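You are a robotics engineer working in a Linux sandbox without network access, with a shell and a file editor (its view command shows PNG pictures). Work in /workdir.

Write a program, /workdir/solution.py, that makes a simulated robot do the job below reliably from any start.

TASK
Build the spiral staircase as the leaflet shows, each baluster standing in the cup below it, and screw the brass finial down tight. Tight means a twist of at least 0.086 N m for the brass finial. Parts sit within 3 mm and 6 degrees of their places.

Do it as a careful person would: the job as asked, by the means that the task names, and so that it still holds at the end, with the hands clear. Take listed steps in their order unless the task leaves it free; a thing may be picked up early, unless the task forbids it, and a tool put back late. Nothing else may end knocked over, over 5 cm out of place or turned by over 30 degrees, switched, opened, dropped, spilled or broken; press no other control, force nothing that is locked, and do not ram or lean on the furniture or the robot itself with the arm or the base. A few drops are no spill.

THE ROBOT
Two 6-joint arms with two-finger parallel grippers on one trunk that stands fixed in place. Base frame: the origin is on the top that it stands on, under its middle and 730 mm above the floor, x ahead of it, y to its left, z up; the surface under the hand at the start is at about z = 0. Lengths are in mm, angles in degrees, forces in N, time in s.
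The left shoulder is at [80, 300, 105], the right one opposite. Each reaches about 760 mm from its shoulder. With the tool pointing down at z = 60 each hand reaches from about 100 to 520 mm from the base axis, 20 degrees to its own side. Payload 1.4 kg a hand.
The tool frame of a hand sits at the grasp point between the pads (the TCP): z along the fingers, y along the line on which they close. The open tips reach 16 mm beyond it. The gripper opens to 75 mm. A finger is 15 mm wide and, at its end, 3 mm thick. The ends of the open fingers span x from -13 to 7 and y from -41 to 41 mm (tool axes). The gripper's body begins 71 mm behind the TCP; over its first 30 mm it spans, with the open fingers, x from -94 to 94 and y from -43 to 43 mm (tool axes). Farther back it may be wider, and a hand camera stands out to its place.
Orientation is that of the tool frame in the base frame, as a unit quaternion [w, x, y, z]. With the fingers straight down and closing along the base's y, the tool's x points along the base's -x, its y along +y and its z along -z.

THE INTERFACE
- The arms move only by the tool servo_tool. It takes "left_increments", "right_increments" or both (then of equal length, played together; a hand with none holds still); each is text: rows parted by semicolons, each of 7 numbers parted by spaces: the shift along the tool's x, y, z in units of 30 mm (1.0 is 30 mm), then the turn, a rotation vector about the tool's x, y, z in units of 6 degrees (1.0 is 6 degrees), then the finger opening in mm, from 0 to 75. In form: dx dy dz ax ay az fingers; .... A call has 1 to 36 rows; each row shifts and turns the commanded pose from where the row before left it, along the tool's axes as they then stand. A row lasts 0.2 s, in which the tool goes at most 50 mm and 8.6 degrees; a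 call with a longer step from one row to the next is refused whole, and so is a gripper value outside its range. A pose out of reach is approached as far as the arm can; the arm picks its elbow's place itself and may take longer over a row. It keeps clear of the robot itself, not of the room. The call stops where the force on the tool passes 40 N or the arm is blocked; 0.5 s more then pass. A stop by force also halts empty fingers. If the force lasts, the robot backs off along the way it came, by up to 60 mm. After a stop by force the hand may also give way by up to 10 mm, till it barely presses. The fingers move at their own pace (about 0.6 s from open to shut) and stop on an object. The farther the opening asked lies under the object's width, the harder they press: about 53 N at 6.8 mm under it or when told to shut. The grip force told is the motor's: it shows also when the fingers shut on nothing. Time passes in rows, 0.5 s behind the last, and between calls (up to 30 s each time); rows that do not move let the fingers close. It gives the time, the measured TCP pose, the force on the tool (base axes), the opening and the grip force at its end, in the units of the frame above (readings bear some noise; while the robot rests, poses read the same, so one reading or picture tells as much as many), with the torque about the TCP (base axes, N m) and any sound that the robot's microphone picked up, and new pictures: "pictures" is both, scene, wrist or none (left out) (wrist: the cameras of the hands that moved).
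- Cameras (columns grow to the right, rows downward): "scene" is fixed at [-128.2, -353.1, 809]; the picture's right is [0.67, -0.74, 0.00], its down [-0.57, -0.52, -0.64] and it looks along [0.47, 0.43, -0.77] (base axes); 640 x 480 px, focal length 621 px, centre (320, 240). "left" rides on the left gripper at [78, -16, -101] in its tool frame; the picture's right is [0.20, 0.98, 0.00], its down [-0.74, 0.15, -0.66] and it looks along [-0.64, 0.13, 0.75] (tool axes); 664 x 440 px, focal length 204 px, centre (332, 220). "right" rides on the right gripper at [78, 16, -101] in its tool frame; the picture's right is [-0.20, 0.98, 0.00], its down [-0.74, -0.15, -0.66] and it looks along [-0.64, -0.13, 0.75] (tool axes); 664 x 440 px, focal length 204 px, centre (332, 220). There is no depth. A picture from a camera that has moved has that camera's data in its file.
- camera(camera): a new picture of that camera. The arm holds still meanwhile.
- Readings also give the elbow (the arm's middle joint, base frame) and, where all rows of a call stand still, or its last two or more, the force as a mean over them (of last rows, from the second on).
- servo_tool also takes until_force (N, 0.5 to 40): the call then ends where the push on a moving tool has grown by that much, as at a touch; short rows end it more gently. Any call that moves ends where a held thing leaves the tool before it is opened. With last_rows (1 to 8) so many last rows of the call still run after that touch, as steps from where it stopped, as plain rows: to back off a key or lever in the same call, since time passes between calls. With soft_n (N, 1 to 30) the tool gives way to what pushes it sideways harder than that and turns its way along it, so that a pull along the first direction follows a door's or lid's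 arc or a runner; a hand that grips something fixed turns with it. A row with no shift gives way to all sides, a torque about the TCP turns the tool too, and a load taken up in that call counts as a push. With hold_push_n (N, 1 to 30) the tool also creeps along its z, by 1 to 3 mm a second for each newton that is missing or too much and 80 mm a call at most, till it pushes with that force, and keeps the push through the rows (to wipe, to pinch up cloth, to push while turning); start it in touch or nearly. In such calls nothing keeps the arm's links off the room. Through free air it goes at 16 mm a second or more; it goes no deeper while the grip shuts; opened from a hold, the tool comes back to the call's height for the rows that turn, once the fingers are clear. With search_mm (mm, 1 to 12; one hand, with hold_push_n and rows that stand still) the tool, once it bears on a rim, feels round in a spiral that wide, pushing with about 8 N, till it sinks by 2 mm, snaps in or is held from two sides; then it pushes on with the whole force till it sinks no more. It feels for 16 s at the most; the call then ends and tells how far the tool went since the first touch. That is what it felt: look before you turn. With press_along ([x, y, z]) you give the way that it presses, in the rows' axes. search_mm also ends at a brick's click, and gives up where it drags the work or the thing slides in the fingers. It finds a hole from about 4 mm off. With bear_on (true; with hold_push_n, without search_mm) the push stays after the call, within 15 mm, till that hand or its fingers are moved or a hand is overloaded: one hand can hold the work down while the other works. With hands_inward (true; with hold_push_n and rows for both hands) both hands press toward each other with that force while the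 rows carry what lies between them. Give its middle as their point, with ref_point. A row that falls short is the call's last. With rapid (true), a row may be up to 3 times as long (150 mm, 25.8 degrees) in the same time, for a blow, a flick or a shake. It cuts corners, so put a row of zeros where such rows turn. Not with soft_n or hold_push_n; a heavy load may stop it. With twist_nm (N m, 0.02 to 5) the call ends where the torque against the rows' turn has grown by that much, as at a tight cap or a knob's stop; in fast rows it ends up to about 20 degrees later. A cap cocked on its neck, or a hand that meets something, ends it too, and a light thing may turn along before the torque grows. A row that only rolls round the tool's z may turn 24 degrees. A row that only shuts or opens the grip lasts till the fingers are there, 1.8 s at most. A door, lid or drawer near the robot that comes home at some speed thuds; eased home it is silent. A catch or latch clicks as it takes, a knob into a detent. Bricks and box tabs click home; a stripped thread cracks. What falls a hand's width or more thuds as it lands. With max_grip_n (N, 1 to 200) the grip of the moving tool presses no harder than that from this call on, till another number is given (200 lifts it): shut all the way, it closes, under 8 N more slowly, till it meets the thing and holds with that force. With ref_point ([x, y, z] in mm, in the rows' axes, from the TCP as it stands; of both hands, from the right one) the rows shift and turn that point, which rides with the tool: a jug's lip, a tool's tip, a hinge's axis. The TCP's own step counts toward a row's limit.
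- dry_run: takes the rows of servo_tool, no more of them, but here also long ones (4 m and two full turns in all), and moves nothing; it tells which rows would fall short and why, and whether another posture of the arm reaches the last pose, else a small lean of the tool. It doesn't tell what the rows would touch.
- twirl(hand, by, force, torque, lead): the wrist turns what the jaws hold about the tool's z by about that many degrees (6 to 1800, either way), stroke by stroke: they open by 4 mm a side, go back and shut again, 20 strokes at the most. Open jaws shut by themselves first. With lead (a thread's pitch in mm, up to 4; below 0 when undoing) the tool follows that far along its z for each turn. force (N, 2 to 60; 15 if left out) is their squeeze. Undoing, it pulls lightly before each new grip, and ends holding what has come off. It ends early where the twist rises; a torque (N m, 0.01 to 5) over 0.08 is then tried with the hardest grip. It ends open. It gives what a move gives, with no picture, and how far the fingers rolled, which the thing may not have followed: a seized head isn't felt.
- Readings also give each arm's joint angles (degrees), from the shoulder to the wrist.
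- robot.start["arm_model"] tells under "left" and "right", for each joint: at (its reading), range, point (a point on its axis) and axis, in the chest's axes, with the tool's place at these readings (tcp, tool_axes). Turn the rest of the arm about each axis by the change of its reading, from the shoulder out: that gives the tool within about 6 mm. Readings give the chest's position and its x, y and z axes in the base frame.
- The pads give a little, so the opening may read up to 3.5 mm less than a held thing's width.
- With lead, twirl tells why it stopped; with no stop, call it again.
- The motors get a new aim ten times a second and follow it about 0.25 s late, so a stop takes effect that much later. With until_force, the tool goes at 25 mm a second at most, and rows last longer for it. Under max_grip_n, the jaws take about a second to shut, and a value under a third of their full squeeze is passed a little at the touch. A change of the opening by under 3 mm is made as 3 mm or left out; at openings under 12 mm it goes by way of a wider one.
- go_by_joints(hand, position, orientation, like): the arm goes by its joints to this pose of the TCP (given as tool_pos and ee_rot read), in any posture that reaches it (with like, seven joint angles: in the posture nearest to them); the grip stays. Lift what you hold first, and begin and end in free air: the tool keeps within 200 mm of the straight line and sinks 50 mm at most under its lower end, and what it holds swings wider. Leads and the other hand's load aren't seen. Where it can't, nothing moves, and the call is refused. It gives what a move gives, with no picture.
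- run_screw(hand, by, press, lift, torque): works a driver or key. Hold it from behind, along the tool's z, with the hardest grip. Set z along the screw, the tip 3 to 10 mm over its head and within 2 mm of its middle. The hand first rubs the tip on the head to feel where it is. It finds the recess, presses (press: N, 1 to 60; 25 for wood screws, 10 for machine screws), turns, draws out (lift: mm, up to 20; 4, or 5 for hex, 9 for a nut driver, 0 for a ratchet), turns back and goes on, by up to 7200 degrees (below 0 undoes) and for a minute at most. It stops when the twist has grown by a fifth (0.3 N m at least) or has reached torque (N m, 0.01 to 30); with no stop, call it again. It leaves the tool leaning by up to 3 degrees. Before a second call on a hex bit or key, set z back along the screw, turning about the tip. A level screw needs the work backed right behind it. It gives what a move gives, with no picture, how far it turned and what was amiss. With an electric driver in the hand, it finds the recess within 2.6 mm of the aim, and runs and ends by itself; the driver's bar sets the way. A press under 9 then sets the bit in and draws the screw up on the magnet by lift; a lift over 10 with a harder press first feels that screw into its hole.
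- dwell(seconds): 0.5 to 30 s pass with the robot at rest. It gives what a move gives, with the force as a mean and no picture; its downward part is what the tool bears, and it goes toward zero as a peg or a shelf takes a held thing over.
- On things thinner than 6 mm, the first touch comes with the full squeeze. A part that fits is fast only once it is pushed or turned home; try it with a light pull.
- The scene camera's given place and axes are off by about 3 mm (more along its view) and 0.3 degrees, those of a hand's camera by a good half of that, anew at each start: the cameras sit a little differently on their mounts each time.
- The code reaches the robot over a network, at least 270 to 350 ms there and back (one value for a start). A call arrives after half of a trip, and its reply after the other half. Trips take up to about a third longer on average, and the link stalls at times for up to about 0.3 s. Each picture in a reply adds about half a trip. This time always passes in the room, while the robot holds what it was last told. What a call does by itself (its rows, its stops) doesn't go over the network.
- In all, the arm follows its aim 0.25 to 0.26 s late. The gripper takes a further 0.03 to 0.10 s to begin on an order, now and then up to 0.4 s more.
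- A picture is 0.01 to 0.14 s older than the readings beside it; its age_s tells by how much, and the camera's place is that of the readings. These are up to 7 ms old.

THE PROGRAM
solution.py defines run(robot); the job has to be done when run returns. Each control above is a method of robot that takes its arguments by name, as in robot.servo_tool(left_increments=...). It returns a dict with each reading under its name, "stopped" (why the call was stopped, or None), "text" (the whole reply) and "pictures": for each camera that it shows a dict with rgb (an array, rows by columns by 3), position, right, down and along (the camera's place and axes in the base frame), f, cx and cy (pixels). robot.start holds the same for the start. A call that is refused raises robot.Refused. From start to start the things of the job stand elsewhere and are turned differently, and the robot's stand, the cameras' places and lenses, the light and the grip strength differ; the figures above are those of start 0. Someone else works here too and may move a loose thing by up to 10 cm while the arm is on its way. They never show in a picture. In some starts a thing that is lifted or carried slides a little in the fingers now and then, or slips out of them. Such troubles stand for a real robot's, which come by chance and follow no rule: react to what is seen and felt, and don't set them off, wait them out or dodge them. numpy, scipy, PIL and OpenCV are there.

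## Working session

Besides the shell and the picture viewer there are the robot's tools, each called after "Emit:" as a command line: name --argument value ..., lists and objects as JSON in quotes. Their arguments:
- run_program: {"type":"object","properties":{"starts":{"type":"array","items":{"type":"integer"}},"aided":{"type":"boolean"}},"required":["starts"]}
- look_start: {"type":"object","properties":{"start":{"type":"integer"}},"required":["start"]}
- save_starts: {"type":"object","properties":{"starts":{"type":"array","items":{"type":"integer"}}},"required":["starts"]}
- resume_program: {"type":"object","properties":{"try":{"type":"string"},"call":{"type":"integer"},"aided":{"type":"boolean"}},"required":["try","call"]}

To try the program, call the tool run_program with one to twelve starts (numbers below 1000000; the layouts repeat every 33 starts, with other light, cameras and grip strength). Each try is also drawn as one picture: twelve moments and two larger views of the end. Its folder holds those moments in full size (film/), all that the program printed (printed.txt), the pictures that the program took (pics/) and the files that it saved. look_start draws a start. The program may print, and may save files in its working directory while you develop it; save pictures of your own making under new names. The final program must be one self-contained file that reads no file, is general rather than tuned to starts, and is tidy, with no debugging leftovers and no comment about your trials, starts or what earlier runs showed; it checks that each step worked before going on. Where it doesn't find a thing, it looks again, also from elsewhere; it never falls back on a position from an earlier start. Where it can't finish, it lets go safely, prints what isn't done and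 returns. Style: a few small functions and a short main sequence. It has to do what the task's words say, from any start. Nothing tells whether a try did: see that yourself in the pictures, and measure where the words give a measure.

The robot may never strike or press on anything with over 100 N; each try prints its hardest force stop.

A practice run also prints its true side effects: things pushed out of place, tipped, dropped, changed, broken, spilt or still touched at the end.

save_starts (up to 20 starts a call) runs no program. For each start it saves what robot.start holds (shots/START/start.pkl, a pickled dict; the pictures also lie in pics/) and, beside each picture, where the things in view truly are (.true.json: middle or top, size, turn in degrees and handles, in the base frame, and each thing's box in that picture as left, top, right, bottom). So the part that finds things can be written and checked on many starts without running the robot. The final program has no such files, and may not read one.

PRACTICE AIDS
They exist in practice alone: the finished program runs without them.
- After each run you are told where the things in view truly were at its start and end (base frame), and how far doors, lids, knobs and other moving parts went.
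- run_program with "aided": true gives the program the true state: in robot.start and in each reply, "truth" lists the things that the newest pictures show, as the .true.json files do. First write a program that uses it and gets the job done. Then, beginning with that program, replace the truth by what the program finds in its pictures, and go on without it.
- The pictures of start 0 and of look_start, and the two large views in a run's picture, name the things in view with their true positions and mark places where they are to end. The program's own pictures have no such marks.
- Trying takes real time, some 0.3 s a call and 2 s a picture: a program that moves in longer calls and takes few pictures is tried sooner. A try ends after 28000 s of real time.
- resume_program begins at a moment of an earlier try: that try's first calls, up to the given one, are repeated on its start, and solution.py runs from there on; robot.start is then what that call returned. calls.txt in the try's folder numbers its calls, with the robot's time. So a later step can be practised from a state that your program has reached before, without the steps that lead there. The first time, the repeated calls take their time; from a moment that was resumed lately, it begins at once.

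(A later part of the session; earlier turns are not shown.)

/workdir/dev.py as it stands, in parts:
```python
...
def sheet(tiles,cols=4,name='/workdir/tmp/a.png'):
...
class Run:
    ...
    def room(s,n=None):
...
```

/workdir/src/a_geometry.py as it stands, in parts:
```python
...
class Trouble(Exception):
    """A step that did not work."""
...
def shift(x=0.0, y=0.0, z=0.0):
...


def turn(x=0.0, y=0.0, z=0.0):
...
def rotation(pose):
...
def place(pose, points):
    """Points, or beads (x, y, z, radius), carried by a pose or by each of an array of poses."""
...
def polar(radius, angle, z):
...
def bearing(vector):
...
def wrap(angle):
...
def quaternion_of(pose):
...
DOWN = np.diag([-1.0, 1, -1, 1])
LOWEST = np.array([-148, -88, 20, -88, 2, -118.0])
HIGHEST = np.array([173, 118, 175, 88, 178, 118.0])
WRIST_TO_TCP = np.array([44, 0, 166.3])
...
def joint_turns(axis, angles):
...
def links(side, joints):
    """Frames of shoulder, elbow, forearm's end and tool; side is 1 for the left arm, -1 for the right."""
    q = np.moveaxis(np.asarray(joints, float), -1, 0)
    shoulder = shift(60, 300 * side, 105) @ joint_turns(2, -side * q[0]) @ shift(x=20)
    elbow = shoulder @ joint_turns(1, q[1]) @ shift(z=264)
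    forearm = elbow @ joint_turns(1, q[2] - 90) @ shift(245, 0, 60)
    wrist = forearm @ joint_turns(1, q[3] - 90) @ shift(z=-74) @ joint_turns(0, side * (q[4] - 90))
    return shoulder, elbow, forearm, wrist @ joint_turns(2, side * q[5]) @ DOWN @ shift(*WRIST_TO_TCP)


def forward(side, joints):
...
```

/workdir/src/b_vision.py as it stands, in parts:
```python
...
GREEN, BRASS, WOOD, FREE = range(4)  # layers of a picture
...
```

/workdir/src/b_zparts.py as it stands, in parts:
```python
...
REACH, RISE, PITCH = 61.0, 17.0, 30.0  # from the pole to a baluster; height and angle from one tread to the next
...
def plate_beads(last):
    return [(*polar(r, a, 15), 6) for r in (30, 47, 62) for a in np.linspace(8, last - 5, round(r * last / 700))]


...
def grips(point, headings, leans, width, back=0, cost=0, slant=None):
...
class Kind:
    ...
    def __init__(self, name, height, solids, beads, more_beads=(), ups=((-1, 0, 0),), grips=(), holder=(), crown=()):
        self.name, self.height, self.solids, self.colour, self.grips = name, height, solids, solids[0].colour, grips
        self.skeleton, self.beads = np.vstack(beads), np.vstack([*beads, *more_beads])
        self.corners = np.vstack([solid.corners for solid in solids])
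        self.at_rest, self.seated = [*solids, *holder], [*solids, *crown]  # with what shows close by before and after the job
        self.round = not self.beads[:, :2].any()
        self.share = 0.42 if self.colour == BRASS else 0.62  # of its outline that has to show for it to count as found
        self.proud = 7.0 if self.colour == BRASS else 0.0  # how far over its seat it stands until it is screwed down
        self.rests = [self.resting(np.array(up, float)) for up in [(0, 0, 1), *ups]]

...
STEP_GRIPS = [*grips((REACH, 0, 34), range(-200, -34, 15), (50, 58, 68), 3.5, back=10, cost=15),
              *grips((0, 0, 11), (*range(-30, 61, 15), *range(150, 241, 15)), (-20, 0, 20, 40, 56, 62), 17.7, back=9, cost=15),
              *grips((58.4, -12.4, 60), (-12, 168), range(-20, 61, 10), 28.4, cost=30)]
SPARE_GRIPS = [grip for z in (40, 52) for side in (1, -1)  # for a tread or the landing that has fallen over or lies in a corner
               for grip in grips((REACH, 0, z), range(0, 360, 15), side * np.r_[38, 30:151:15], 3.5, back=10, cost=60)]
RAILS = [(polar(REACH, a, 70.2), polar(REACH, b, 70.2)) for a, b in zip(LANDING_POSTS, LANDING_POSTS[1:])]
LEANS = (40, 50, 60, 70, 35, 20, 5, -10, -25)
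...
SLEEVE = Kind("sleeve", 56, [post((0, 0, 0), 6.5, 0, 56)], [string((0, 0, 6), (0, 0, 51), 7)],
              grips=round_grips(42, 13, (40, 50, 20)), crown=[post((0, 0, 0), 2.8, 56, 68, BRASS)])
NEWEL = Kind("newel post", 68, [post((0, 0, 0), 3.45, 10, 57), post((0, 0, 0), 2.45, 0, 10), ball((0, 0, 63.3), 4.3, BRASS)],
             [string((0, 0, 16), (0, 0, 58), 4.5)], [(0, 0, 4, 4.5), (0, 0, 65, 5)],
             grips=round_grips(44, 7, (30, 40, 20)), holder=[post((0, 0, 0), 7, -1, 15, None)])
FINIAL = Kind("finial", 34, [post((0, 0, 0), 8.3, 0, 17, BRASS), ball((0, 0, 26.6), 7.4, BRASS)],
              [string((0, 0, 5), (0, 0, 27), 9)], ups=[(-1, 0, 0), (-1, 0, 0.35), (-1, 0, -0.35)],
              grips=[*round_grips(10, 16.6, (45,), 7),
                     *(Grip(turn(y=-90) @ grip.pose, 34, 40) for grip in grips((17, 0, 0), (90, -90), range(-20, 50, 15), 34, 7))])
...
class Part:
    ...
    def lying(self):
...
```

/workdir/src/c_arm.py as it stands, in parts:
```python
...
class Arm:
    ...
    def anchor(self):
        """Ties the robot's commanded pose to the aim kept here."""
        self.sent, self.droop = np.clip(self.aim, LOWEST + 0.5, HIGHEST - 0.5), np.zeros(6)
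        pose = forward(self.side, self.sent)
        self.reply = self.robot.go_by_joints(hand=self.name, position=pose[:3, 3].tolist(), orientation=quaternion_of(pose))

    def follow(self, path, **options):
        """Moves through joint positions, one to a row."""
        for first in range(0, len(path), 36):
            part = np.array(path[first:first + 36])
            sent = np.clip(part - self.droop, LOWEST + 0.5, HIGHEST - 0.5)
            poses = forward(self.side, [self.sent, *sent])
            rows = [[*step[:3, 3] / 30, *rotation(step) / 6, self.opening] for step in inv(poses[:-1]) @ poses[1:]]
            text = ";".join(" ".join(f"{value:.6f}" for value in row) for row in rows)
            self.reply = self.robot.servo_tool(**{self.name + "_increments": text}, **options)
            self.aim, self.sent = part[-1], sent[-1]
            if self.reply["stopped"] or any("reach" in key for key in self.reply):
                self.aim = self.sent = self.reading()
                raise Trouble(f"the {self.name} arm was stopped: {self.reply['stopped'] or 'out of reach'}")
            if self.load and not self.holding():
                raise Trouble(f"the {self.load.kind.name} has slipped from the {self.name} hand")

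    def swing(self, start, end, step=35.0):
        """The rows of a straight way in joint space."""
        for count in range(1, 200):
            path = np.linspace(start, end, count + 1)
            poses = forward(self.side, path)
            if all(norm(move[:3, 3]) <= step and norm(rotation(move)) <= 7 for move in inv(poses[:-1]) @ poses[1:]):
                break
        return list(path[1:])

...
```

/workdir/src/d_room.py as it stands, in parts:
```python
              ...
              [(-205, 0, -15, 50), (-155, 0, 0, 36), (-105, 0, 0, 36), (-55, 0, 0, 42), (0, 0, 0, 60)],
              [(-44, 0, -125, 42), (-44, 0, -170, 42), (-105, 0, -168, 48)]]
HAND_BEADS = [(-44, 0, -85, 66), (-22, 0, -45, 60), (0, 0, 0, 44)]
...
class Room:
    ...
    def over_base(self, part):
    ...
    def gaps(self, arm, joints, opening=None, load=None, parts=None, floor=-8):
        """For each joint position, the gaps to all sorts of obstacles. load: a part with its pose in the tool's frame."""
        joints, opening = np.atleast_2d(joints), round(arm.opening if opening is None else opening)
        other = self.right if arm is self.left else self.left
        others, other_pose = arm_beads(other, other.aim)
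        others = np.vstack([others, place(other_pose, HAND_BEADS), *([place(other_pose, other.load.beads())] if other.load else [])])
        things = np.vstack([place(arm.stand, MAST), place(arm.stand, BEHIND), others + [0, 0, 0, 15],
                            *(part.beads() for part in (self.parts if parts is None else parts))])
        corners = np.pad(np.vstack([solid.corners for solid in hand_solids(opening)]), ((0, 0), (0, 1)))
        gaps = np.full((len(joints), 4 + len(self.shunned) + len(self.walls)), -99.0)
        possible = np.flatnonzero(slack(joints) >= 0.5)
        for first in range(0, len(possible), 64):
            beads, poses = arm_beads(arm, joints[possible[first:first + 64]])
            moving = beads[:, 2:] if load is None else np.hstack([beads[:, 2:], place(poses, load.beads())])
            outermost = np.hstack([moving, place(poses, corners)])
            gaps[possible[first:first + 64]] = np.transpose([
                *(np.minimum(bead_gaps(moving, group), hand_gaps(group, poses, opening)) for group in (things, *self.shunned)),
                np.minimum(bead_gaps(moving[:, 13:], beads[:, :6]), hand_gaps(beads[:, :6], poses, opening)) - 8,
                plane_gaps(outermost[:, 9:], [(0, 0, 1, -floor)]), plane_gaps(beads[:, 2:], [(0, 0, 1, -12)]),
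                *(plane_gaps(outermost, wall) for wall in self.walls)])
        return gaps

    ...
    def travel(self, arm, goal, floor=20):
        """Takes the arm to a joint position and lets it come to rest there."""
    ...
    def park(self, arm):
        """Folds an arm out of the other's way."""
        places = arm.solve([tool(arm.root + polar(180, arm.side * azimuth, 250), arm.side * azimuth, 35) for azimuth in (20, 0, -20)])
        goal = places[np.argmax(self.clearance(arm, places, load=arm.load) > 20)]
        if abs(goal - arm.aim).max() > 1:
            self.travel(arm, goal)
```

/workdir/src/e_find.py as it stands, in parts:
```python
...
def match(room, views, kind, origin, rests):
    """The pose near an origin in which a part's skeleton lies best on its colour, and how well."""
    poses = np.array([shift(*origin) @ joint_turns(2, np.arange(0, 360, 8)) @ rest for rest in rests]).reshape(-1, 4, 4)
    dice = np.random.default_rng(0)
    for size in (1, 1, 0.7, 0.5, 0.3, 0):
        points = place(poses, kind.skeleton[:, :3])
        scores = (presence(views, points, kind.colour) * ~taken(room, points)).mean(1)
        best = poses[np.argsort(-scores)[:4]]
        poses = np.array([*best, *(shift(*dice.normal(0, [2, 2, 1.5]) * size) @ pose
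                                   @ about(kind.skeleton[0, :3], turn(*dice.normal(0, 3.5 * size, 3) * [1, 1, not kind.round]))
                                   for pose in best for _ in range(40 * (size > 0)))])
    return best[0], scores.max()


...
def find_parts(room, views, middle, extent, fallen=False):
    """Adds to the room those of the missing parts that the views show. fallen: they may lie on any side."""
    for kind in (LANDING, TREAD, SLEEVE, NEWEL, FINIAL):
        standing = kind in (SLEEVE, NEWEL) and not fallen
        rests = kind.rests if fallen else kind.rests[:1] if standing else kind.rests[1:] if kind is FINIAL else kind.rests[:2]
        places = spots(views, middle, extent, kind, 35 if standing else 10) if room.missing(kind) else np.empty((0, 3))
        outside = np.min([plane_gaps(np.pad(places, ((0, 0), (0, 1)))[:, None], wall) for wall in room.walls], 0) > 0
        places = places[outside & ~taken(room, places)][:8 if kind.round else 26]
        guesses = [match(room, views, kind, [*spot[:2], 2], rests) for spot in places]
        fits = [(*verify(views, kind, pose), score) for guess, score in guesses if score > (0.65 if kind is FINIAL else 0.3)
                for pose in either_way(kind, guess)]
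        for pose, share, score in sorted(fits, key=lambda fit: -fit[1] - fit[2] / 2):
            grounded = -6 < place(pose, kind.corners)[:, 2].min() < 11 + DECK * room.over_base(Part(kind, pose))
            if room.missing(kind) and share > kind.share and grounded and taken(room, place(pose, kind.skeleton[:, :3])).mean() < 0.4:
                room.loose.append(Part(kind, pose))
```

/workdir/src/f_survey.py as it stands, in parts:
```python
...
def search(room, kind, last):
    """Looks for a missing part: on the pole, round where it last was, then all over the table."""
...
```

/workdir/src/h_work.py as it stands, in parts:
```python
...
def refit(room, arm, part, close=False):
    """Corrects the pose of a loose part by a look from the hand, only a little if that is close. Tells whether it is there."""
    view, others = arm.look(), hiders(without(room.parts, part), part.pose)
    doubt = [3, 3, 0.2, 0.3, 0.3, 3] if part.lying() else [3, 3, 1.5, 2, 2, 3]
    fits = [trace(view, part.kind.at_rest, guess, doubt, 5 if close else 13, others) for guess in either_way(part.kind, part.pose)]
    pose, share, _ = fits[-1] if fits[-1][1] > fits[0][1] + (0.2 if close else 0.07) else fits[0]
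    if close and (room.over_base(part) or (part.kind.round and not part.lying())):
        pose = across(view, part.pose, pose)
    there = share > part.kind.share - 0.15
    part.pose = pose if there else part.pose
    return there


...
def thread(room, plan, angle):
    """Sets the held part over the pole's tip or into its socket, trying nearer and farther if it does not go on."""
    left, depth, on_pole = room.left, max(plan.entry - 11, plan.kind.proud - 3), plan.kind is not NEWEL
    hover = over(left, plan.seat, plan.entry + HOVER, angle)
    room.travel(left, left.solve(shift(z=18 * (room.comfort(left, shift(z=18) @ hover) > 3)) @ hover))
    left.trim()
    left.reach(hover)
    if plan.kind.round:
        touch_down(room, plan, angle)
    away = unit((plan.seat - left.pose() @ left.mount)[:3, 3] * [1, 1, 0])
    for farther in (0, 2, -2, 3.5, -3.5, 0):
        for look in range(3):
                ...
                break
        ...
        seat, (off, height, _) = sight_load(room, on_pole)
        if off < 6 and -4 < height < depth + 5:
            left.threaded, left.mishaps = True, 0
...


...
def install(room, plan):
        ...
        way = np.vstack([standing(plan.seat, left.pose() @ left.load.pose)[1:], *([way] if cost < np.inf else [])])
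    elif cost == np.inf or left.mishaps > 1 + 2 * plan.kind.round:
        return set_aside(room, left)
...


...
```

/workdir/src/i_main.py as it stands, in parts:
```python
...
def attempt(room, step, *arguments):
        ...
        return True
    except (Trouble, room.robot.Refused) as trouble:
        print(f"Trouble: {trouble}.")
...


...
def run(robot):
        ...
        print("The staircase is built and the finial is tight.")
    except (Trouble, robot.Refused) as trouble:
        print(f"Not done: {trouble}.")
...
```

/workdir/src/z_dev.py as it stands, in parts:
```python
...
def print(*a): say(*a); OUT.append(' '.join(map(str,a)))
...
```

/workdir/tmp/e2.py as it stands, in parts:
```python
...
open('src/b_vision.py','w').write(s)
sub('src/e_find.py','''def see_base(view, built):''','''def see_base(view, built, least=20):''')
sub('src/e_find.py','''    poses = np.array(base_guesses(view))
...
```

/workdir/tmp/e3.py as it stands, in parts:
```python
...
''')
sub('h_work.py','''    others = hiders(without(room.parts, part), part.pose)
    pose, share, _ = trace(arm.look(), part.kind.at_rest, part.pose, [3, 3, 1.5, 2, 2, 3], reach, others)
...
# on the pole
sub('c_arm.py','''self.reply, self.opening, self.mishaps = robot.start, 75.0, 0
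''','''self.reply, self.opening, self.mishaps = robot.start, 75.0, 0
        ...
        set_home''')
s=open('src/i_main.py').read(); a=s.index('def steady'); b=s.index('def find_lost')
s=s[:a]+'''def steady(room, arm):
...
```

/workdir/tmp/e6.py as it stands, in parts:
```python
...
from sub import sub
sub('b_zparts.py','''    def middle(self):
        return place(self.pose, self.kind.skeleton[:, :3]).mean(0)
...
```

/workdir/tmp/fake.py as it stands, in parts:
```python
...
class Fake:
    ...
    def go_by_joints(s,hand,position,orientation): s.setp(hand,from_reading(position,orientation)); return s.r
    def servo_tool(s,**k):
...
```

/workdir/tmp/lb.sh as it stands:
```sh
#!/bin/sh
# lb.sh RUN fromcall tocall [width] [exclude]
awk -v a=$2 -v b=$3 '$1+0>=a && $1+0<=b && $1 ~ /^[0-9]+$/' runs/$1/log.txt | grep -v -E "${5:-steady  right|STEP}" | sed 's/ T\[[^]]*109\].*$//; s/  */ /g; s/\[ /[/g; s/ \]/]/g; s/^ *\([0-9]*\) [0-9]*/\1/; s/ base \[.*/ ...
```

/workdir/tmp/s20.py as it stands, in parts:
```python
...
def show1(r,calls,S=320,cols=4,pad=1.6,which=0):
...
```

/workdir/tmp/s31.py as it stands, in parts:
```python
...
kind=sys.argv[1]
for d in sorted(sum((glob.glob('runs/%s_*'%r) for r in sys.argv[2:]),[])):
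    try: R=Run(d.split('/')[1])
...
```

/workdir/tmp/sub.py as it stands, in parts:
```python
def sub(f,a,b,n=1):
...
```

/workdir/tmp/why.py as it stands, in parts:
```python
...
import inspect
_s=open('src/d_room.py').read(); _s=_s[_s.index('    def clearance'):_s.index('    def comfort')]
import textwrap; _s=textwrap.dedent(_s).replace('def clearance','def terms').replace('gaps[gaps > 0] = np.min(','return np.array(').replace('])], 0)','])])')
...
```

```bash
cd /workdir; cat > tmp/e1.py <<'EOF'
exec(open('/workdir/tmp/sub.py').read())
# 1 arm
sub('c_arm.py','''        self.sent, self.droop = np.clip(self.aim, LOWEST + 0.5, HIGHEST - 0.5), np.zeros(6)
        pose = forward(self.side, self.sent)
        self.reply = self.robot.go_by_joints(hand=self.name, position=pose[:3, 3].tolist(), orientation=quaternion_of(pose))
''','''        sent = np.clip(self.aim, LOWEST + 0.5, HIGHEST - 0.5)
        pose = forward(self.side, sent)
        with suppress(self.robot.Refused):
            self.reply = self.robot.go_by_joints(hand=self.name, position=pose[:3, 3].tolist(), orientation=quaternion_of(pose))
            self.sent, self.droop = sent, np.zeros(6)
''')
sub('c_arm.py','''        """Moves through joint positions, one to a row."""
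        for first in range(0, len(path), 36):
            part = np.array(path[first:first + 36])
            sent = np.clip(part - self.droop, LOWEST + 0.5, HIGHEST - 0.5)
            poses = forward(self.side, [self.sent, *sent])
            rows = [[*step[:3, 3] / 30, *rotation(step) / 6, self.opening] for step in inv(poses[:-1]) @ poses[1:]]
            text = ";".join(" ".join(f"{value:.6f}" for value in row) for row in rows)
            self.reply = self.robot.servo_tool(**{self.name + "_increments": text}, **options)
            self.aim, self.sent = part[-1], sent[-1]
''','''        """Moves through joint positions, one to a row unless they lie too far apart for that."""
        stops = np.clip(np.array(path) - self.droop, LOWEST + 0.5, HIGHEST - 0.5)
        stops = [stop for start, end in zip([self.sent, *stops], stops) for stop in self.swing(start, end, 49, 8.5)]
        for first in range(0, len(stops), 36):
            sent = stops[first:first + 36]
            poses = forward(self.side, [self.sent, *sent])
            rows = [[*step[:3, 3] / 30, *rotation(step) / 6, self.opening] for step in inv(poses[:-1]) @ poses[1:]]
            text = ";".join(" ".join(f"{value:.6f}" for value in row) for row in rows)
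            try:
                self.reply = self.robot.servo_tool(**{self.name + "_increments": text}, **options)
            except self.robot.Refused as refusal:
                raise Trouble(f"the {self.name} arm refuses a move: {refusal}") from refusal
            self.aim, self.sent = sent[-1] + self.droop, sent[-1]
''')
sub('c_arm.py','def swing(self, start, end, step=35.0):','def swing(self, start, end, step=35.0, angle=7.0):')
sub('c_arm.py','norm(rotation(move)) <= 7 for','norm(rotation(move)) <= angle for')
sub('i_main.py','except (Trouble, room.robot.Refused) as trouble:','except Trouble as trouble:')
sub('i_main.py','except (Trouble, robot.Refused) as trouble:','except Trouble as trouble:')
# 2 room
sub('a_geometry.py','''"""Frames of shoulder, elbow, forearm's end and tool; side''','''"""Frames of shoulder, elbow, forearm's end, wrist and tool; side''')
sub('a_geometry.py','''    wrist = forearm @ joint_turns(1, q[3] - 90) @ shift(z=-74) @ joint_turns(0, side * (q[4] - 90))
    return shoulder, elbow, forearm, wrist @ joint_turns(2, side * q[5]) @ DOWN @ shift(*WRIST_TO_TCP)
''','''    wrist = forearm @ joint_turns(1, q[3] - 90) @ shift(z=-74)
    hand = wrist @ joint_turns(0, side * (q[4] - 90)) @ joint_turns(2, side * q[5])
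    return shoulder, elbow, forearm, wrist, hand @ DOWN @ shift(*WRIST_TO_TCP)
''')
sub('d_room.py','''              [(-44, 0, -125, 42), (-44, 0, -170, 42), (-105, 0, -168, 48)]]''','''              [(68, 0, 2, 48)],
              [(-44, 0, -125, 42), (-44, 0, -170, 42)]]''')
sub('d_room.py','others + [0, 0, 0, 15]','others + [0, 0, 0, 25]')
sub('d_room.py','''        """Folds an arm out of the other's way."""''','''        """Folds an arm out of the other's way, if it can get there."""''')
sub('d_room.py','''        if abs(goal - arm.aim).max() > 1:
            self.travel(arm, goal)
''','''        if abs(goal - arm.aim).max() > 1:
            with suppress(Trouble):
                self.travel(arm, goal)
''')
# 3 find
sub('e_find.py','(0.65 if kind is FINIAL else 0.3)','(0.65 if kind is FINIAL else 0.2)')
sub('e_find.py','''    dice = np.random.default_rng(0)
    for size in (1, 1, 0.7, 0.5, 0.3, 0):''','''    dice, turns = np.random.default_rng(0), [3.5, 0, 0] if kind.round else [3.5] * 3
    for size in (1, 1, 0.7, 0.5, 0.3, 0):''')
sub('e_find.py','turn(*dice.normal(0, 3.5 * size, 3) * [1, 1, not kind.round]))','turn(*dice.normal(0, turns) * size))')
sub('b_zparts.py',' ups=[(-1, 0, 0), (-1, 0, 0.35), (-1, 0, -0.35)],','')
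sub('b_zparts.py','0.42 if self.colour == BRASS','0.55 if self.colour == BRASS')
sub('h_work.py','there = share > part.kind.share - 0.15','there = share > part.kind.share - 0.1')
# 4
sub('h_work.py','if off < 6 and -4 < height < depth + 5:','if off < (4.5 if plan.kind is FINIAL else 6) and -4 < height < depth + 5:')
sub('h_work.py','left.mishaps > 1 + 2 * plan.kind.round:','left.mishaps > (3 if plan.kind in (NEWEL, SLEEVE) else 1):')
# 6
sub('h_work.py','''    doubt = [3, 3, 0.2, 0.3, 0.3, 3] if part.lying() else [3, 3, 1.5, 2, 2, 3]
''','''    doubt = [3, 3, 0.2, 0.3, 0.3, 3] if part.lying() else [3, 3, 1.5, *([0.3, 0.3, 1] if close and room.over_base(part) else [2, 2, 3])]
''')
# 7
sub('b_zparts.py','''    return [(*polar(r, a, 15), 6) for r in (30, 47, 62) for a in np.linspace(8, last - 5, round(r * last / 700))]
''','''    return [*((*polar(r, a, 15), 6) for r in (30, 47, 62) for a in np.linspace(8, last - 5, round(r * last / 700))),
            *((*polar(18, a, 15), 3) for a in np.linspace(0, last - 4, 5))]
''')
sub('b_zparts.py''' if 0 else 'b_zparts.py',''' 17.7, back=9, cost=15),
              *grips((58.4, -12.4, 60), (-12, 168), range(-20, 61, 10), 28.4, cost=30)]
SPARE_GRIPS = [grip for z in (40, 52) for side in (1, -1)  # for a tread or the landing that has fallen over or lies in a corner
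               for grip in grips((REACH, 0, z), range(0, 360, 15), side * np.r_[38, 30:151:15], 3.5, back=10, cost=60)]
''',''' 17.7, back=9, cost=15)]
SPARE_GRIPS = [*grips((58.4, -12.4, 60), (-12, 168), range(-20, 61, 10), 28.4, cost=30),  # where it has fallen or lies in a corner
               *(grip for z in (40, 52) for side in (1, -1)
                 for grip in grips((REACH, 0, z), range(0, 360, 15), side * np.r_[38, 30:151:15], 3.5, back=10, cost=60))]
''')
EOF
sed -i "s/sub('b_zparts.py''' if 0 else 'b_zparts.py',/sub('b_zparts.py',/" tmp/e1.py; python tmp/e1.py; cat tmp/s34.py | head -60; python tmp/s34.py 2>&1 | tail -40 | cut -c1-200
```

```text
from dev import *
import re,collections
lags=collections.defaultdict(list); first=collections.defaultdict(list); acc=[]
for d in sorted(glob.glob('runs/037_*')+glob.glob('runs/040_*')):
    R=Run(d.split('/')[1]); L=open(d+'/log.txt').read().splitlines(); rests=[e for e in R.L if e['tag']=='rest']
    for i,l in enumerate(L):
        w=l.split()
        if len(w)>3 and w[2]=='take':
            kind=w[4].split('@')[0]; ref=[]
            for m in L[i+1:]:
                x=m.split()
                if x[2]=='refit': ref.append(x)
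                if x[2] in('took','Trouble:'): break
            ok=x[2]=='took'
            if ref:
                n=int(ref[0][0]); sh=max(e['share'] for e in R.T if e['n'][0]==n); first[kind,ok].append(sh)
                n=int(ref[-1][0]); E=[e for e in rests if n<e['n']<=int(x[0]) and not e['load']]; E=[e for e in E if (e['aim']==E[0]['aim']).all()]
                if E and len(ref)>1: lags[kind,ok].append(E[-1]['lag'][2])
        if len(w)>3 and w[2]=='set_home': ang=float(w[3])
        if len(w)>3 and w[2]=='accept' and w[3]=='False' and (ang==0 or not re.search('tread|landing',l)): print(d[5:],re.sub(' +',' ',l)[:130])
for k in sorted(lags): print('lag',k,len(lags[k]),np.sort(lags[k])[-8:].round(1))
for k in sorted(first): print('share',k,len(first[k]),np.sort(first[k])[:14].round(2))
037_start11  291 790 accept False [0.1 0. 0.6] [-1.5 -1.2 2.8] tread [424.7 108.7 104. ] y-50 T[422 106 103] y-50 t2 Lt0.91 Lt0.93
037_start11  313 848 accept False [-0.1 -0. -0.3] [0.5 1.6 6.7] tread [425.3 108.3 102.2] y-46 T[424 106 101] y-46 t2 Lt0.84 Lt0.82
037_start11  334 903 accept False [ 0.5 -0. -0.1] [-0. -2.7 1.8] tread [422.6 107.5 104.6] y-51 T[425 108 101] y-41 t2 Lt0.69 Lt0.79
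037_start12  518 1443 accept False [ 0.2 -0.1 0.1] [-1.6 -1.4 5.5] tread [403.1 89.1 119. ] y-123 T[398 94 120] y-124 t2 Lt0.76 Lt0.90
037_start13  358 963 accept False [0.1 0. 0.3] [-1.6 -1.4 4.2] tread [387.2 75.4 86.4] y-102 T[380 74 86] y-102 t2 Lt0.85 Lt0.84
037_start13  380 1021 accept False [0. 0. 0.6] [-0.8 -1.4 4.1] tread [386.6 75.5 86.7] y-103 T[380 74 86] y-102 t2 Lt0.86 Lt0.83
037_start15  305 858 accept False [0.1 0.2 0.4] [-0.6 -1.2 4.5] tread [414.6 98.7 86.2] y-102 T[413 94 86] y-103 t2 Lt0.76 Lt0.86
037_start16  630 1675 accept False [ 0.2 0. -1. ] [0. 1.5 4.7] tread [415. 140. 150.8] y27 T[416 140 152] y24 t2 Lt0.79 Lt0.89
037_start17  296 797 accept False [-0.1 0. 0.5] [-2.9 -1.1 3.4] tread [381.5 140.7 102.7] y-69 T[383 140 103] y-69 t2 Lt0.83 Lt0.86
037_start17  319 859 accept False [-0. 0.1 -0.2] [ 0.4 -1.7 -4.7] tread [374.5 137. 103.3] y-77 T[379 138 103] y-77 t2 Lt0.77 Lt0.84
037_start21  284 790 accept False [ 0.1 -0.1 0.3] [-0.9 -1.4 3.3] tread [380.2 94. 85.8] y-114 T[388 93 86] y-113 t2 Lt0.93 Lt0.89
037_start21  837 2365 accept False [ 2.4 -5.5 5.6] [ -5.1 -10. -75.6] finial [388.2 125.6 228.7] y18 T[393 122 229] y-142 t0 Lf0.83 Ls0.88
037_start6  343 955 accept False [-0. 0.1 0.6] [-2.8 -0.9 3.4] tread [404.1 119.5 102.6] y-68 T[383 112 103] y-70 t2 Lt0.84 Lt0.94
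037_start6  363 1010 accept False [-0.2 -0. 0.1] [-1.4 1.8 5.8] tread [403.3 117.3 100.4] y-66 T[384 111 101] y-68 t2 Lt0.91 Lt0.89
040_start21  314 867 accept False [-0.1 0. 0.5] [-1.5 -1.2 3.2] tread [396.9 95.8 103.1] y-84 T[403 94 103] y-84 t2 Lt0.88 Lt0.90
040_start21  336 926 accept False [-0.3 0. -0.2] [0.2 2. 6.9] tread [396.6 95. 101.1] y-81 T[404 93 101] y-81 t2 Lt0.93 Lt0.90
040_start21  358 985 accept False [ 0. -0.1 0.6] [-2. -1.2 2.7] tread [397.2 95.8 103.9] y-84 T[403 94 103] y-84 t2 Lt0.83 Lt0.89
040_start21  381 1048 accept False [-0.1 -0.1 -0.4] [-0.1 1.8 6.9] tread [396.8 95. 100.7] y-81 T[403 93 101] y-82 t2 Lt0.90 Lt0.90
040_start4  309 891 accept False [ 0.1 -0.1 -1.9] [0.6 1.5 4. ] tread [352.8 185.3 82.9] y-109 T[350 185 84] y-110 t2 Lt0.76 Lt0.80
040_start4  437 1264 accept False [-0.1 -0. 0.4] [-0.6 -1.3 2.6] tread [381.1 200.9 119.1] y-50 T[379 200 120] y-48 t2 Lt0.68 Lt0.94
040_start8  352 994 accept False [0.3 0.1 1.5] [0.1 2.2 8.9] tread [422.4 118.1 118. ] y-36 T[429 116 118] y-28 t2 Lt0.64 Lt0.54
lag ('finial', False) 8 [-1.  -0.1  0.1  0.5  0.9  1.3  8.1 10.1]
lag ('finial', True) 26 [3.3 3.5 3.5 3.7 3.8 5.  7.8 8.9]
lag ('landing', True) 33 [0.3 0.3 0.4 0.6 0.7 0.7 0.9 1.4]
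lag ('newel', False) 2 [2.  4.6]
lag ('newel', True) 31 [1.1 1.3 3.5 4.2 4.3 4.4 4.7 5.2]
lag ('sleeve', True) 19 [-0.2 -0.2 -0.1  0.   0.1  0.5  0.6  1.1]
lag ('tread', False) 14 [ 0.4  1.   2.2  8.7 10.  11.5 14.5 19.6]
lag ('tread', True) 270 [1.6 1.7 1.7 1.8 2.  2.  3.  3.8]
share ('finial', False) 17 [0.   0.1  0.12 0.23 0.27 0.29 0.38 0.39 0.48 0.51 0.52 0.54 0.67 0.68]
share ('finial', True) 26 [0.54 0.57 0.57 0.61 0.62 0.64 0.65 0.72 0.72 0.73 0.74 0.74 0.75 0.76]
share ('landing', True) 33 [0.81 0.82 0.83 0.85 0.85 0.86 0.86 0.87 0.89 0.9  0.92 0.92 0.92 0.92]
share ('newel', False) 3 [0.   0.58 0.6 ]
share ('newel', True) 31 [0.53 0.6  0.6  0.62 0.64 0.65 0.66 0.73 0.73 0.76 0.79 0.79 0.82 0.82]
share ('sleeve', False) 1 [0.36]
share ('sleeve', True) 19 [0.62 0.82 0.82 0.84 0.85 0.86 0.86 0.86 0.86 0.88 0.88 0.88 0.89 0.91]
share ('tread', False) 17 [0.32 0.41 0.49 0.49 0.6  0.62 0.63 0.67 0.76 0.78 0.79 0.83 0.84 0.85]
share ('tread', True) 270 [0.67 0.71 0.71 0.71 0.72 0.72 0.72 0.72 0.72 0.73 0.74 0.74 0.74 0.74]
```

```bash
cd /workdir; sh tmp/lb.sh 040_start8 335 420 170 | head -50; echo; sh tmp/lb.sh 040_start21 290 404 170 | grep -v "lags\|STEP" | head -70
```

```text
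345 lags 7 -2 -1 -0 -1 7 6 8 7 7 way [[125.0, 20], [7.0, 0]]
345 set_home 0.0
346 sight [0 0 10] a3 hand[0 -4 -0][0 -0 5] w3 lag[-0 0 4] Lt0.78 Lt0.79
348 sight [0 0 9] a-0 hand[0 -4 -0][0 -1 5] w3 lag[-0 0 2] Lt0.70 Lt0.81
352 accept False [0 0 1] [0 2 8] tread [422 118 118] y-36 T[429 116 118] y-28 t2 Lt0.64 Lt0.54
352 take left tread@[394 131 83] b-65/50 True
357 refit True tread [416 121 119] y-27 T[429 116 118] y-28 t2 lag[-0 0 -0] Lt0.63
360 refit True tread [412 126 115] y-28 T[429 116 118] y-28 t2 lag[-0 -0 0] Lt0.59
365 Trouble: the tread has slipped from the left hand.
365 steady left
369 refit True tread [408 128 117] y-26 T[429 115 118] y-30 t2 lag[-2 -0 1] Lt0.58
370 take left tread@[379 136 81] b-65/68 False
374 refit True tread [405 131 115] y-18 T[429 115 118] y-30 t2 lag[0 1 -5] Lt0.49
376 refit True tread [402 132 110] y-19 T[429 115 118] y-30 t2 lag[-1 -0 -4] Lt0.50
378 refit False tread [402 132 110] y-19 T[429 115 118] y-30 t2 lag[-0 0 -1] Lt0.39
381 Trouble: the tread has slipped from the left hand.
381 steady left
385 refit True tread [404 134 119] y-24 T[429 116 118] y-28 t2 lag[0 1 -5] Lt0.49
386 take left tread@[374 144 84] b-65/68 False
390 refit True tread [404 138 106] y-22 T[429 116 118] y-28 t2 lag[-1 0 -2] Lt0.62
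392 refit False tread [404 138 106] y-22 T[429 116 118] y-28 t2 lag[0 0 -3] Lt0.46
395 refit False tread [404 138 106] y-22 T[429 116 118] y-29 t2 lag[-0 -0 -2] Lt0.46
400 Trouble: the tread has slipped from the left hand.
400 steady left
404 refit False tread [405 140 121] y-22 T[429 116 118] y-28 t2 lag[-1 1 -2] Lt0.43
405 search tread [420 123 124]

292 sight [-0 0 157] a5 hand[0 1 1][0 0 -0] w2 lag[0 0 -0] Lt0.86 Lr0.95
294 sight [-0 1 141] a4 hand[0 2 1][0 0 -0] w2 lag[0 0 -0] Lt0.83 Lr1.00
294 lower [385 123 65] ..
307 set_home 0.0
308 sight [0 0 4] a-3 hand[1 3 0][1 -1 -2] w2 lag[0 1 -1] Lt0.85 Lt0.89
310 sight [-0 -0 8] a1 hand[1 2 1][-0 -0 -1] w2 lag[0 -0 1] Lt0.84 Lt0.80
314 accept False [-0 0 0] [-1 -1 3] tread [396 95 103] y-84 T[403 94 103] y-84 t2 Lt0.88 Lt0.90
314 take left tread@[386 124 66] 78/70 True
318 refit True tread [396 95 102] y-84 T[403 94 103] y-84 t2 lag[-0 -1 -2] Lt0.82
320 refit True tread [396 96 104] y-84 T[403 94 103] y-84 t2 lag[0 1 -1] Lt0.82
323 refit True tread [396 95 103] y-84 T[403 94 103] y-84 t2 lag[-0 -1 1] Lt0.85
327 took hand[0 0 -0][-1 0 -2] w2 Lt0.74
327 lower [386 123 65] [[6 0]
329 set_home 0.0
330 sight [0 0 6] a-3 hand[0 0 -0][-1 -0 -5] w2 lag[0 0 1] Lt0.74 Lt0.76
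332 sight [0 0 6] a-0 hand[0 0 -0][-1 -0 -5] w2 lag[-1 -0 -0] Lt0.78 Lt0.78
336 accept False [-0 0 -0] [0 2 6] tread [396 95 101] y-81 T[404 93 101] y-81 t2 Lt0.93 Lt0.90
336 take left tread@[385 124 65] 78/50 True
340 refit True tread [398 95 100] y-81 T[404 93 101] y-81 t2 lag[0 1 -1] Lt0.87
342 refit True tread [398 95 101] y-81 T[404 93 101] y-81 t2 lag[0 0 -1] Lt0.87
345 refit True tread [398 95 101] y-81 T[404 93 101] y-81 t2 lag[0 -0 -1] Lt0.86
349 took hand[0 -1 2][-0 -0 0] w2 Lt0.82
349 lower [385 123 65] ..
351 set_home 0.0
352 sight [0 0 4] a-3 hand[0 -0 2][0 -1 -2] w2 lag[0 0 -2] Lt0.81 Lt0.89
354 sight [-0 -0 6] a0 hand[0 -0 2][0 -0 -1] w2 lag[-0 -0 -0] Lt0.89 Lt0.92
358 accept False [0 -0 0] [-2 -1 2] tread [397 95 103] y-84 T[403 94 103] y-84 t2 Lt0.83 Lt0.89
358 take left tread@[386 124 67] 78/70 True
362 refit True tread [396 96 103] y-84 T[403 94 103] y-84 t2 lag[-0 -0 -3] Lt0.81
364 refit True tread [396 96 103] y-84 T[403 94 103] y-84 t2 lag[-0 0 -1] Lt0.85
367 refit True tread [396 96 103] y-83 T[403 94 103] y-84 t2 lag[0 -0 -0] Lt0.82
372 took hand[0 0 -1][-1 0 -1] w2 Lt0.77
372 lower [386 123 65] [[4 2]
374 set_home 0.0
375 sight [0 -0 6] a-5 hand[0 0 -1][-1 0 -6] w2 lag[-1 -0 -0] Lt0.74 Lt0.75
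377 sight [0 -0 7] a0 hand[0 0 -1][-1 0 -6] w2 lag[0 0 0] Lt0.73 Lt0.78
381 accept False [-0 -0 -0] [-0 1 6] tread [396 95 100] y-81 T[403 93 101] y-82 t2 Lt0.90 Lt0.90
381 take left tread@[386 124 65] 78/50 True
385 refit True tread [397 94 101] y-81 T[403 93 101] y-82 t2 lag[0 1 -0] Lt0.93
387 refit True tread [397 94 101] y-82 T[403 93 101] y-82 t2 lag[-0 0 -0] Lt0.91
389 refit True tread [397 95 101] y-81 T[403 93 101] y-82 t2 lag[-0 0 -0] Lt0.93
393 took hand[0 -0 2][0 -0 0] w2 Lt0.84
393 lower [385 123 65] ..
395 set_home 0.0
396 sight [-0 -0 2] a-2 hand[0 0 2][-1 -0 -1] w2 lag[-0 0 -4] Lt0.85 Lt0.90
400 accept True [-0 -0 0] [-0 1 -1] tread [394 93 101] y-87 T[401 92 101] y-86 t2 Lt0.79 Lt0.89
402 restage right tread@[420 -140 5] -102/5 [131 132 2]
402 take right tread@[420 -140 5] -102/5
```

```bash
cd /workdir; cat tmp/s20.py; cat dev.py; export OMP_NUM_THREADS=1; python tmp/s20.py 040_start21 308 330 332 375
```

```text
exec(open('dev.py').read())
def show1(r,calls,S=320,cols=4,pad=1.6,which=0):
    out=[]
    for n in [n for n in r.V if n[0] in calls]:
        v=r.view(n); T=[e for e in r.T if e['n']==n]; M=[]
        ks=list(dict.fromkeys(e['kind'] for e in T)); T=[[e for e in T if e['kind']==k][which] for k in ks]
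        for e in T:
            v.pose=e['vpose']; so=[post((0,0,0),2.7,-e['len'],0,BRASS)] if e['kind']=='rod' else KINDS[e['kind']].solids
            M+=[(contour(v,so,e['fit'])[::2],RED),(contour(v,so,e['prior'])[::4],CYAN)]
        out.append(tile(v,[(np.vstack([m for m,_ in M]),None),*M],S,label='%d%s %s'%(n[0],n[1][0],' '.join('%.2f'%e['share'] for e in T)),pad=pad) if M else tile(v,[],S,box=(0,-112,664),label=n))
    return out
if __name__=='__main__' and len(sys.argv)>2:
    r=Run(sys.argv[1]); sheet(show1(r,list(map(int,sys.argv[2:]))))
import sys,glob,pickle,json,time
from PIL import Image
for _f in sorted(glob.glob('/workdir/src/[a-y]_*.py')): exec(compile(open(_f).read(),_f,'exec'))
np.set_printoptions(precision=2,suppress=True,linewidth=180)
def truth(s): 
    return json.load(open(f'/workdir/shots/{s}/pics/000_scene.true.json'))['things']
def tile(view,marks,S=400,box=None,label='',pad=1.25,gamma=.7):
    "marks: list of (world points or pixels, colour)"
    U=[(view.project(m) if m.shape[-1]==3 else m,c) for m,c in marks]
    if box is None:
        u=U[0][0]; lo,hi=np.clip(u.min(0),0,None),np.minimum(u.max(0),view.rgb.shape[1::-1]); w=max((hi-lo).max(),10)*pad+6; o=(lo+hi)/2-w/2
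    else: o=np.array(box[:2],float); w=box[2]
    z=S/w
    im=cv2.warpAffine(np.float32(view.rgb),np.array([[z,0,-o[0]*z],[0,z,-o[1]*z]]),(S,S),flags=cv2.INTER_CUBIC)/255.
    im=np.ascontiguousarray((np.clip(im/max(np.percentile(im,99),.1),0,1)**gamma*255).astype('uint8'))
    for u,c in U:
        if c is not None:
            for p in np.clip((u-o)*z,-99,9999): cv2.circle(im,(int(round(p[0])),int(round(p[1]))),1,c,-1)
    if view.focal<300: im=np.ascontiguousarray(im[::-1,::-1])
    cv2.putText(im,str(label),(4,14),0,.5,(0,0,255),1); return im
def sheet(tiles,cols=4,name='/workdir/tmp/a.png'):
    tiles=list(tiles); cols=min(cols,len(tiles))
    while len(tiles)%cols: tiles.append(tiles[0]*0)
    Image.fromarray(np.vstack([np.hstack(tiles[i:i+cols]) for i in range(0,len(tiles),cols)])).save(name)
def contour(view,shape,pose,others=()): return place(pose,outline(view.eye,shape,pose,[*others,*view.hand])[0])
RED=(255,0,0); CYAN=(0,255,255); YEL=(255,255,0)
def logs(run):
    L=pickle.load(open(glob.glob('/workdir/runs/%s*'%run)[0]+'/log.pkl','rb'))
    for e in L:
        if 'pic' in e: e['view']=View(e['pic'],e['pose'],[(hand_solids(e['op']),e['hand'])] if 'hand' in e else ())
    return L
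def ortho(view,x0=-100,x1=750,y0=-400,y1=850,res=1.,z=0):
    X,Y=np.meshgrid(np.arange(x1,x0,-res),np.arange(y1,y0,-res),indexing='ij'); P=np.dstack([X,Y,0*X+z]); u=view.project(P)
    im=sample(view.rgb,u); im[((P-view.eye)@view.pose[:3,2]<10)]=0; im=np.ascontiguousarray(im.astype('uint8'))
    for x in range(int(np.ceil(x0/100))*100,x1,100): cv2.line(im,(0,int((x1-x)/res)),(9999,int((x1-x)/res)),(0,255,255),1); cv2.putText(im,str(x),(2,int((x1-x)/res)-2),0,.4,(255,0,0),1)
    for y in range(int(np.ceil(y0/100))*100,y1,100): cv2.line(im,(int((y1-y)/res),0),(int((y1-y)/res),9999),(0,255,255),1); cv2.putText(im,str(y),(int((y1-y)/res)+2,12),0,.4,(255,0,0),1)
    return im
def views(s):
    E,tb=pickle.load(open('/workdir/tmp/views_%d.pkl'%s,'rb'))
    for e in E: e['view']=View(e['pic'],e['pose'],[(hand_solids(round(e['op'])),e['hand'])] if 'hand' in e else ())
    return E,tb
KINDS=dict(tread=TREAD,landing=LANDING,sleeve=SLEEVE,newel=NEWEL,finial=FINIAL,base=BASE)
class Run:
    "a run of the dev build: its log and pictures"
    def __init__(s,name):
        s.dir=glob.glob('/workdir/runs/%s'%name)[0]; s.L=pickle.load(open(s.dir+'/log.pkl','rb')); s.V={e['n']:e for e in s.L if e['tag']=='view'}; s.T=[e for e in s.L if e['tag']=='trace']; s.files=dict(zip(list(s.V)[::-1],sorted((f[:-4] for f in glob.glob(s.dir+'/pics/*t.png')),key=lambda f:-int(f.split('/')[-1].split('_')[0]))))
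    def pic(s,n):
        f=s.files[n]; assert f.endswith(n[1]); p=json.load(open(f+'.json')); p['rgb']=np.array(Image.open(f+'.png').convert('RGB')); return p
    def view(s,n):
        e=s.V[n]; v=View(s.pic(n),e['pose'],[(hand_solids(e['op']),e['hand'])]); v.n=n; v.joints=e['q']; v.opening=e['op']; return v
    def room(s,n=None):
        e=[e for e in s.L if e['tag']=='state' and (n is None or e['n']>=n)][0]; S=pickle.loads(e['blob']); part=lambda p:p and Part(KINDS[p[0]],p[1],p[2]); room=Room.__new__(Room); room.dice=np.random.default_rng(0); room.margin=3; room.failures=Counter(); room.shunned=[]; arms=[]
        for d in S['arms']:
            a=Arm.__new__(Arm); a.threaded=False; a.mishaps=0; a.__dict__.update(d); a.load=part(d['load']); a.grasp=d.get('grasp',a.load and a.load.pose); a.hold=a.load and (Grip(*d['hold']) if isinstance(d['hold'],tuple) else a.load.kind.grips[d['hold']]); arms.append(a)
        room.left,room.right=room.arms=tuple(arms); room.loose=[part(p) for p in S['loose']]; room.built=[part(p) for p in S['built']]; room.walls=S['walls']; room.mast=MAST; room.n=e['n']; return room
    def views(s,room,lo=0,hi=None):
        out=[]
        for n in s.V:
            if lo<=n[0]<=(room.n if hi is None else hi): v=s.view(n); v.arm=room.arms[n[1]=='right']; out.append(v.arm.place_view(v))
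        return out
    def show(s,calls,S=320,cols=4,pad=1.5):
        out=[]
        for n in [n for n in s.V if n[0] in calls]:
            v=s.view(n); T=[e for e in s.T if e['n']==n][-3:]; M=[]
            for e in T:
                v.pose=e['vpose']; so=[post((0,0,0),2.7,-e['len'],0,BRASS)] if e['kind']=='rod' else KINDS[e['kind']].solids
                M+=[(contour(v,so,e['fit']),RED),(contour(v,so,e['prior'])[::3],CYAN)]
            out.append(tile(v,[(np.vstack([m for m,_ in M]),None),*M],S,label='%d%s %s'%(n[0],n[1][0],' '.join('%.2f'%e['share'] for e in T)),pad=pad) if M else tile(v,[],S,box=(0,-112,664),label=n))
        sheet(out,cols)
```

```bash
cd /workdir; export OMP_NUM_THREADS=1; cat > tmp/s40.py <<'EOF'
import sys; A=sys.argv; sys.argv=A[:1]
exec(open('tmp/s20.py').read())
r=Run(A[1]); sheet(show1(r,list(map(int,A[2:])),S=620,pad=1.15),2)
EOF
python tmp/s40.py 040_start21 308 330
```

```text
(no output)
```

View /workdir/tmp/a.png

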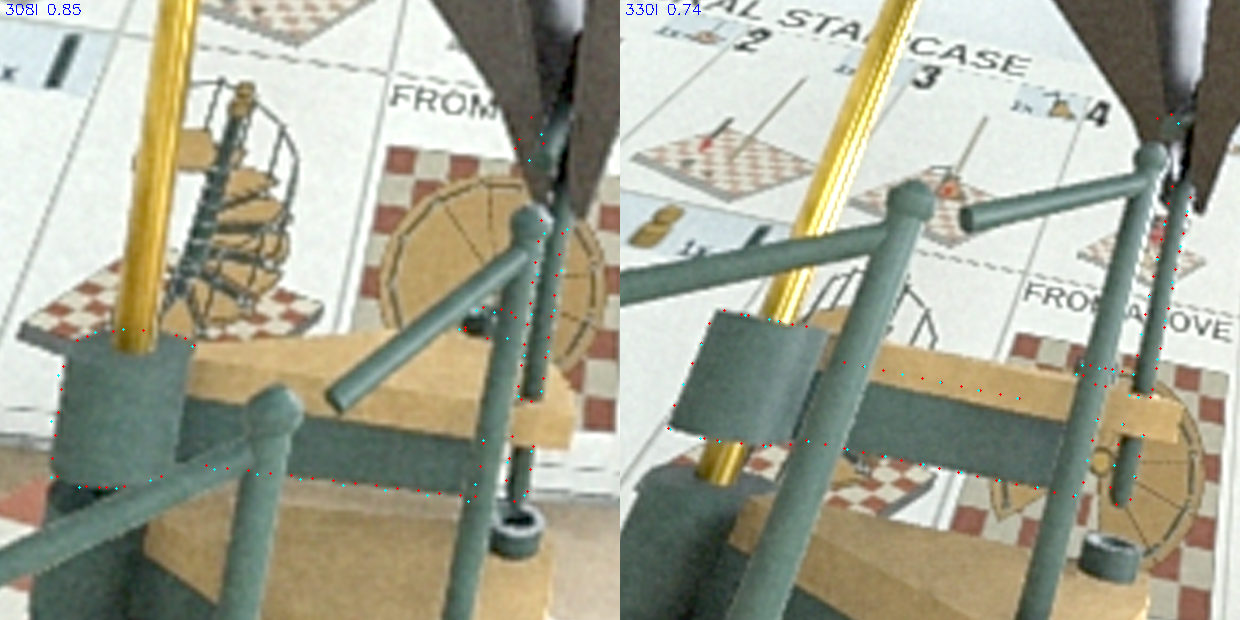

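```bash
cd /workdir; export OMP_NUM_THREADS=1; cat > tmp/s41.py <<'EOF'
from dev import *
import re,collections
rows=collections.defaultdict(list)
for d in sorted(sum((glob.glob('runs/%s_*'%a) for a in sys.argv[1:]),[])):
    R=Run(d.split('/')[1]); L=open(d+'/log.txt').read().splitlines(); home=False; grip=None; k=0
    for l in L:
        w=l.split()
        if len(w)<3: continue
        if w[2]=='STEP': k=int(w[3])
        if w[2]=='take': grip=w[-2]; re_=w[-1]; kind=w[4].split('@')[0]
        if w[2]=='set_home': home=float(w[3])==0; first=True
        if w[2] in('accept','Trouble:'): home=False
        if home and w[2]=='sight' and kind in('tread','landing') and k>2:
            n=int(w[0]); a=float(re.search(r' a(-?[\d.]+) ',l).group(1)); T=[e for e in R.T if e['n'][0]==n]; tr=R.V[(n,'left')]['truth']
            S=sorted([t for t in tr if ('tread' in t['name'] or 'landing' in t['name']) and t['centre'][2]>45],key=lambda t:t['centre'][2])
            if len(S)<2: continue
            true=wrap(S[-1]['yaw']-S[-2]['yaw']-30); p,m=T[0],T[-1]
            rel=lambda a,b: wrap(bearing(a[:3,0])-bearing(b[:3,0])-30)
            foot=lambda a,b: wrap(bearing(place(inv(b),place(a,(REACH,0,1.5))))-30)
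            grp=lambda a,b: wrap(bearing(place(inv(b),place(a,(REACH,0,62))))-30)
            if abs(true)<15: rows[kind[0]+re.sub('/.*','',grip)+re_[0]].append([true,a-true,rel(p['fit'],m['fit'])-true,foot(p['fit'],m['fit'])-true,foot(p['prior'],m['fit'])-true,grp(p['prior'],m['fit'])-true,rel(p['prior'],m['prior'])-true])
print('true | fused, fit-fit, foot fit, foot prior, grip prior, dead')
for g in sorted(rows,key=lambda g:-len(rows[g])): X=np.array(rows[g]); print('%-8s %3d'%(g,len(X)),X.mean(0).round(1),X.std(0).round(1))
X=np.vstack(list(rows.values())); print(len(X),X.mean(0).round(1),X.std(0).round(1))
EOF
python tmp/s41.py 037 040 | cut -c1-160
```

```text
true | fused, fit-fit, foot fit, foot prior, grip prior, dead
t78F      84 [ 0.4 -1.  -0.9 -0.9 -1.  -0.5 -0.3] [1.4 1.2 1.1 1.2 1.1 1.3 1.3]
t78T      40 [ 1.3 -2.3 -1.9 -1.8 -1.5 -0.6 -1.2] [2.4 2.3 2.6 2.5 2.3 2.3 2.4]
tb-65T    19 [ 1.7 -0.1 -0.3  0.3 -0.4  0.2 -1.5] [1.6 0.7 0.9 0.7 1.2 1.2 1.6]
tb-80T    14 [ 0.2 -0.3  0.2  1.   0.4  0.8 -0. ] [2.2 0.7 1.5 2.1 1.4 1.4 2.2]
t-102T    10 [-0.6  0.5  0.5  1.8  0.8  1.5  0.8] [1.1 0.4 0.5 1.2 1.4 1.3 1.3]
l-90T      7 [-0.6  0.1  1.   1.1  1.5  1.9  0.6] [0.5 0.7 0.7 1.5 1.3 1.2 0.5]
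tb-95T     7 [ 2.4  0.4  1.3  1.8 -1.2 -0.9 -2.3] [2.8 1.4 1.3 0.9 2.5 2.5 2.8]
t-102F     5 [ 0.4 -0.1  0.   0.5  1.1  1.3 -0.4] [0.5 0.4 0.4 0.4 0.8 0.8 0.5]
l-63F      4 [-0.5 -0.   0.3 -0.4  0.1  0.7  0.7] [0.5 0.1 0.4 0.8 0.5 0.4 0.5]
l-23F      3 [ 0.  -0.  -0.1  0.6  0.3  1.  -0.1] [0.  0.5 0.6 1.  0.9 1.1 0.1]
l-90F      3 [-0.7  0.2  0.7  1.   1.3  1.9  0.7] [0.5 0.4 0.5 0.3 0.3 0.4 0.4]
th-15T     2 [-0.5 -0.9 -2.1  0.2 -0.4  0.4  1.2] [1.5 0.2 0.5 0.1 0.6 0.4 0.9]
tb-50T     2 [ 1.   0.  -0.3  0.2  0.8  1.5 -0.9] [0.  0.  0.1 0.  0.  0.2 0.1]
th-30T     2 [ 0.5  2.8  2.7  3.4 -0.1  0.5 -0. ] [2.5 0.1 0.3 0.3 3.4 3.6 2.8]
tb-65F     2 [ 1.   0.5 -0.2  1.2  1.   1.5 -1. ] [2.  0.1 0.1 0.1 0.3 0.  1.8]
th30T      1 [ 2.   0.4  0.7 -0.1  0.4  1.4 -1.8] [0. 0. 0. 0. 0. 0. 0.]
l-36F      1 [ 0.  -0.4 -0.5  0.7  0.9  1.6  0.3] [0. 0. 0. 0. 0. 0. 0.]
206 [ 0.7 -0.8 -0.7 -0.3 -0.6 -0.  -0.5] [1.9 1.6 1.7 1.9 1.7 1.8 1.8]
```

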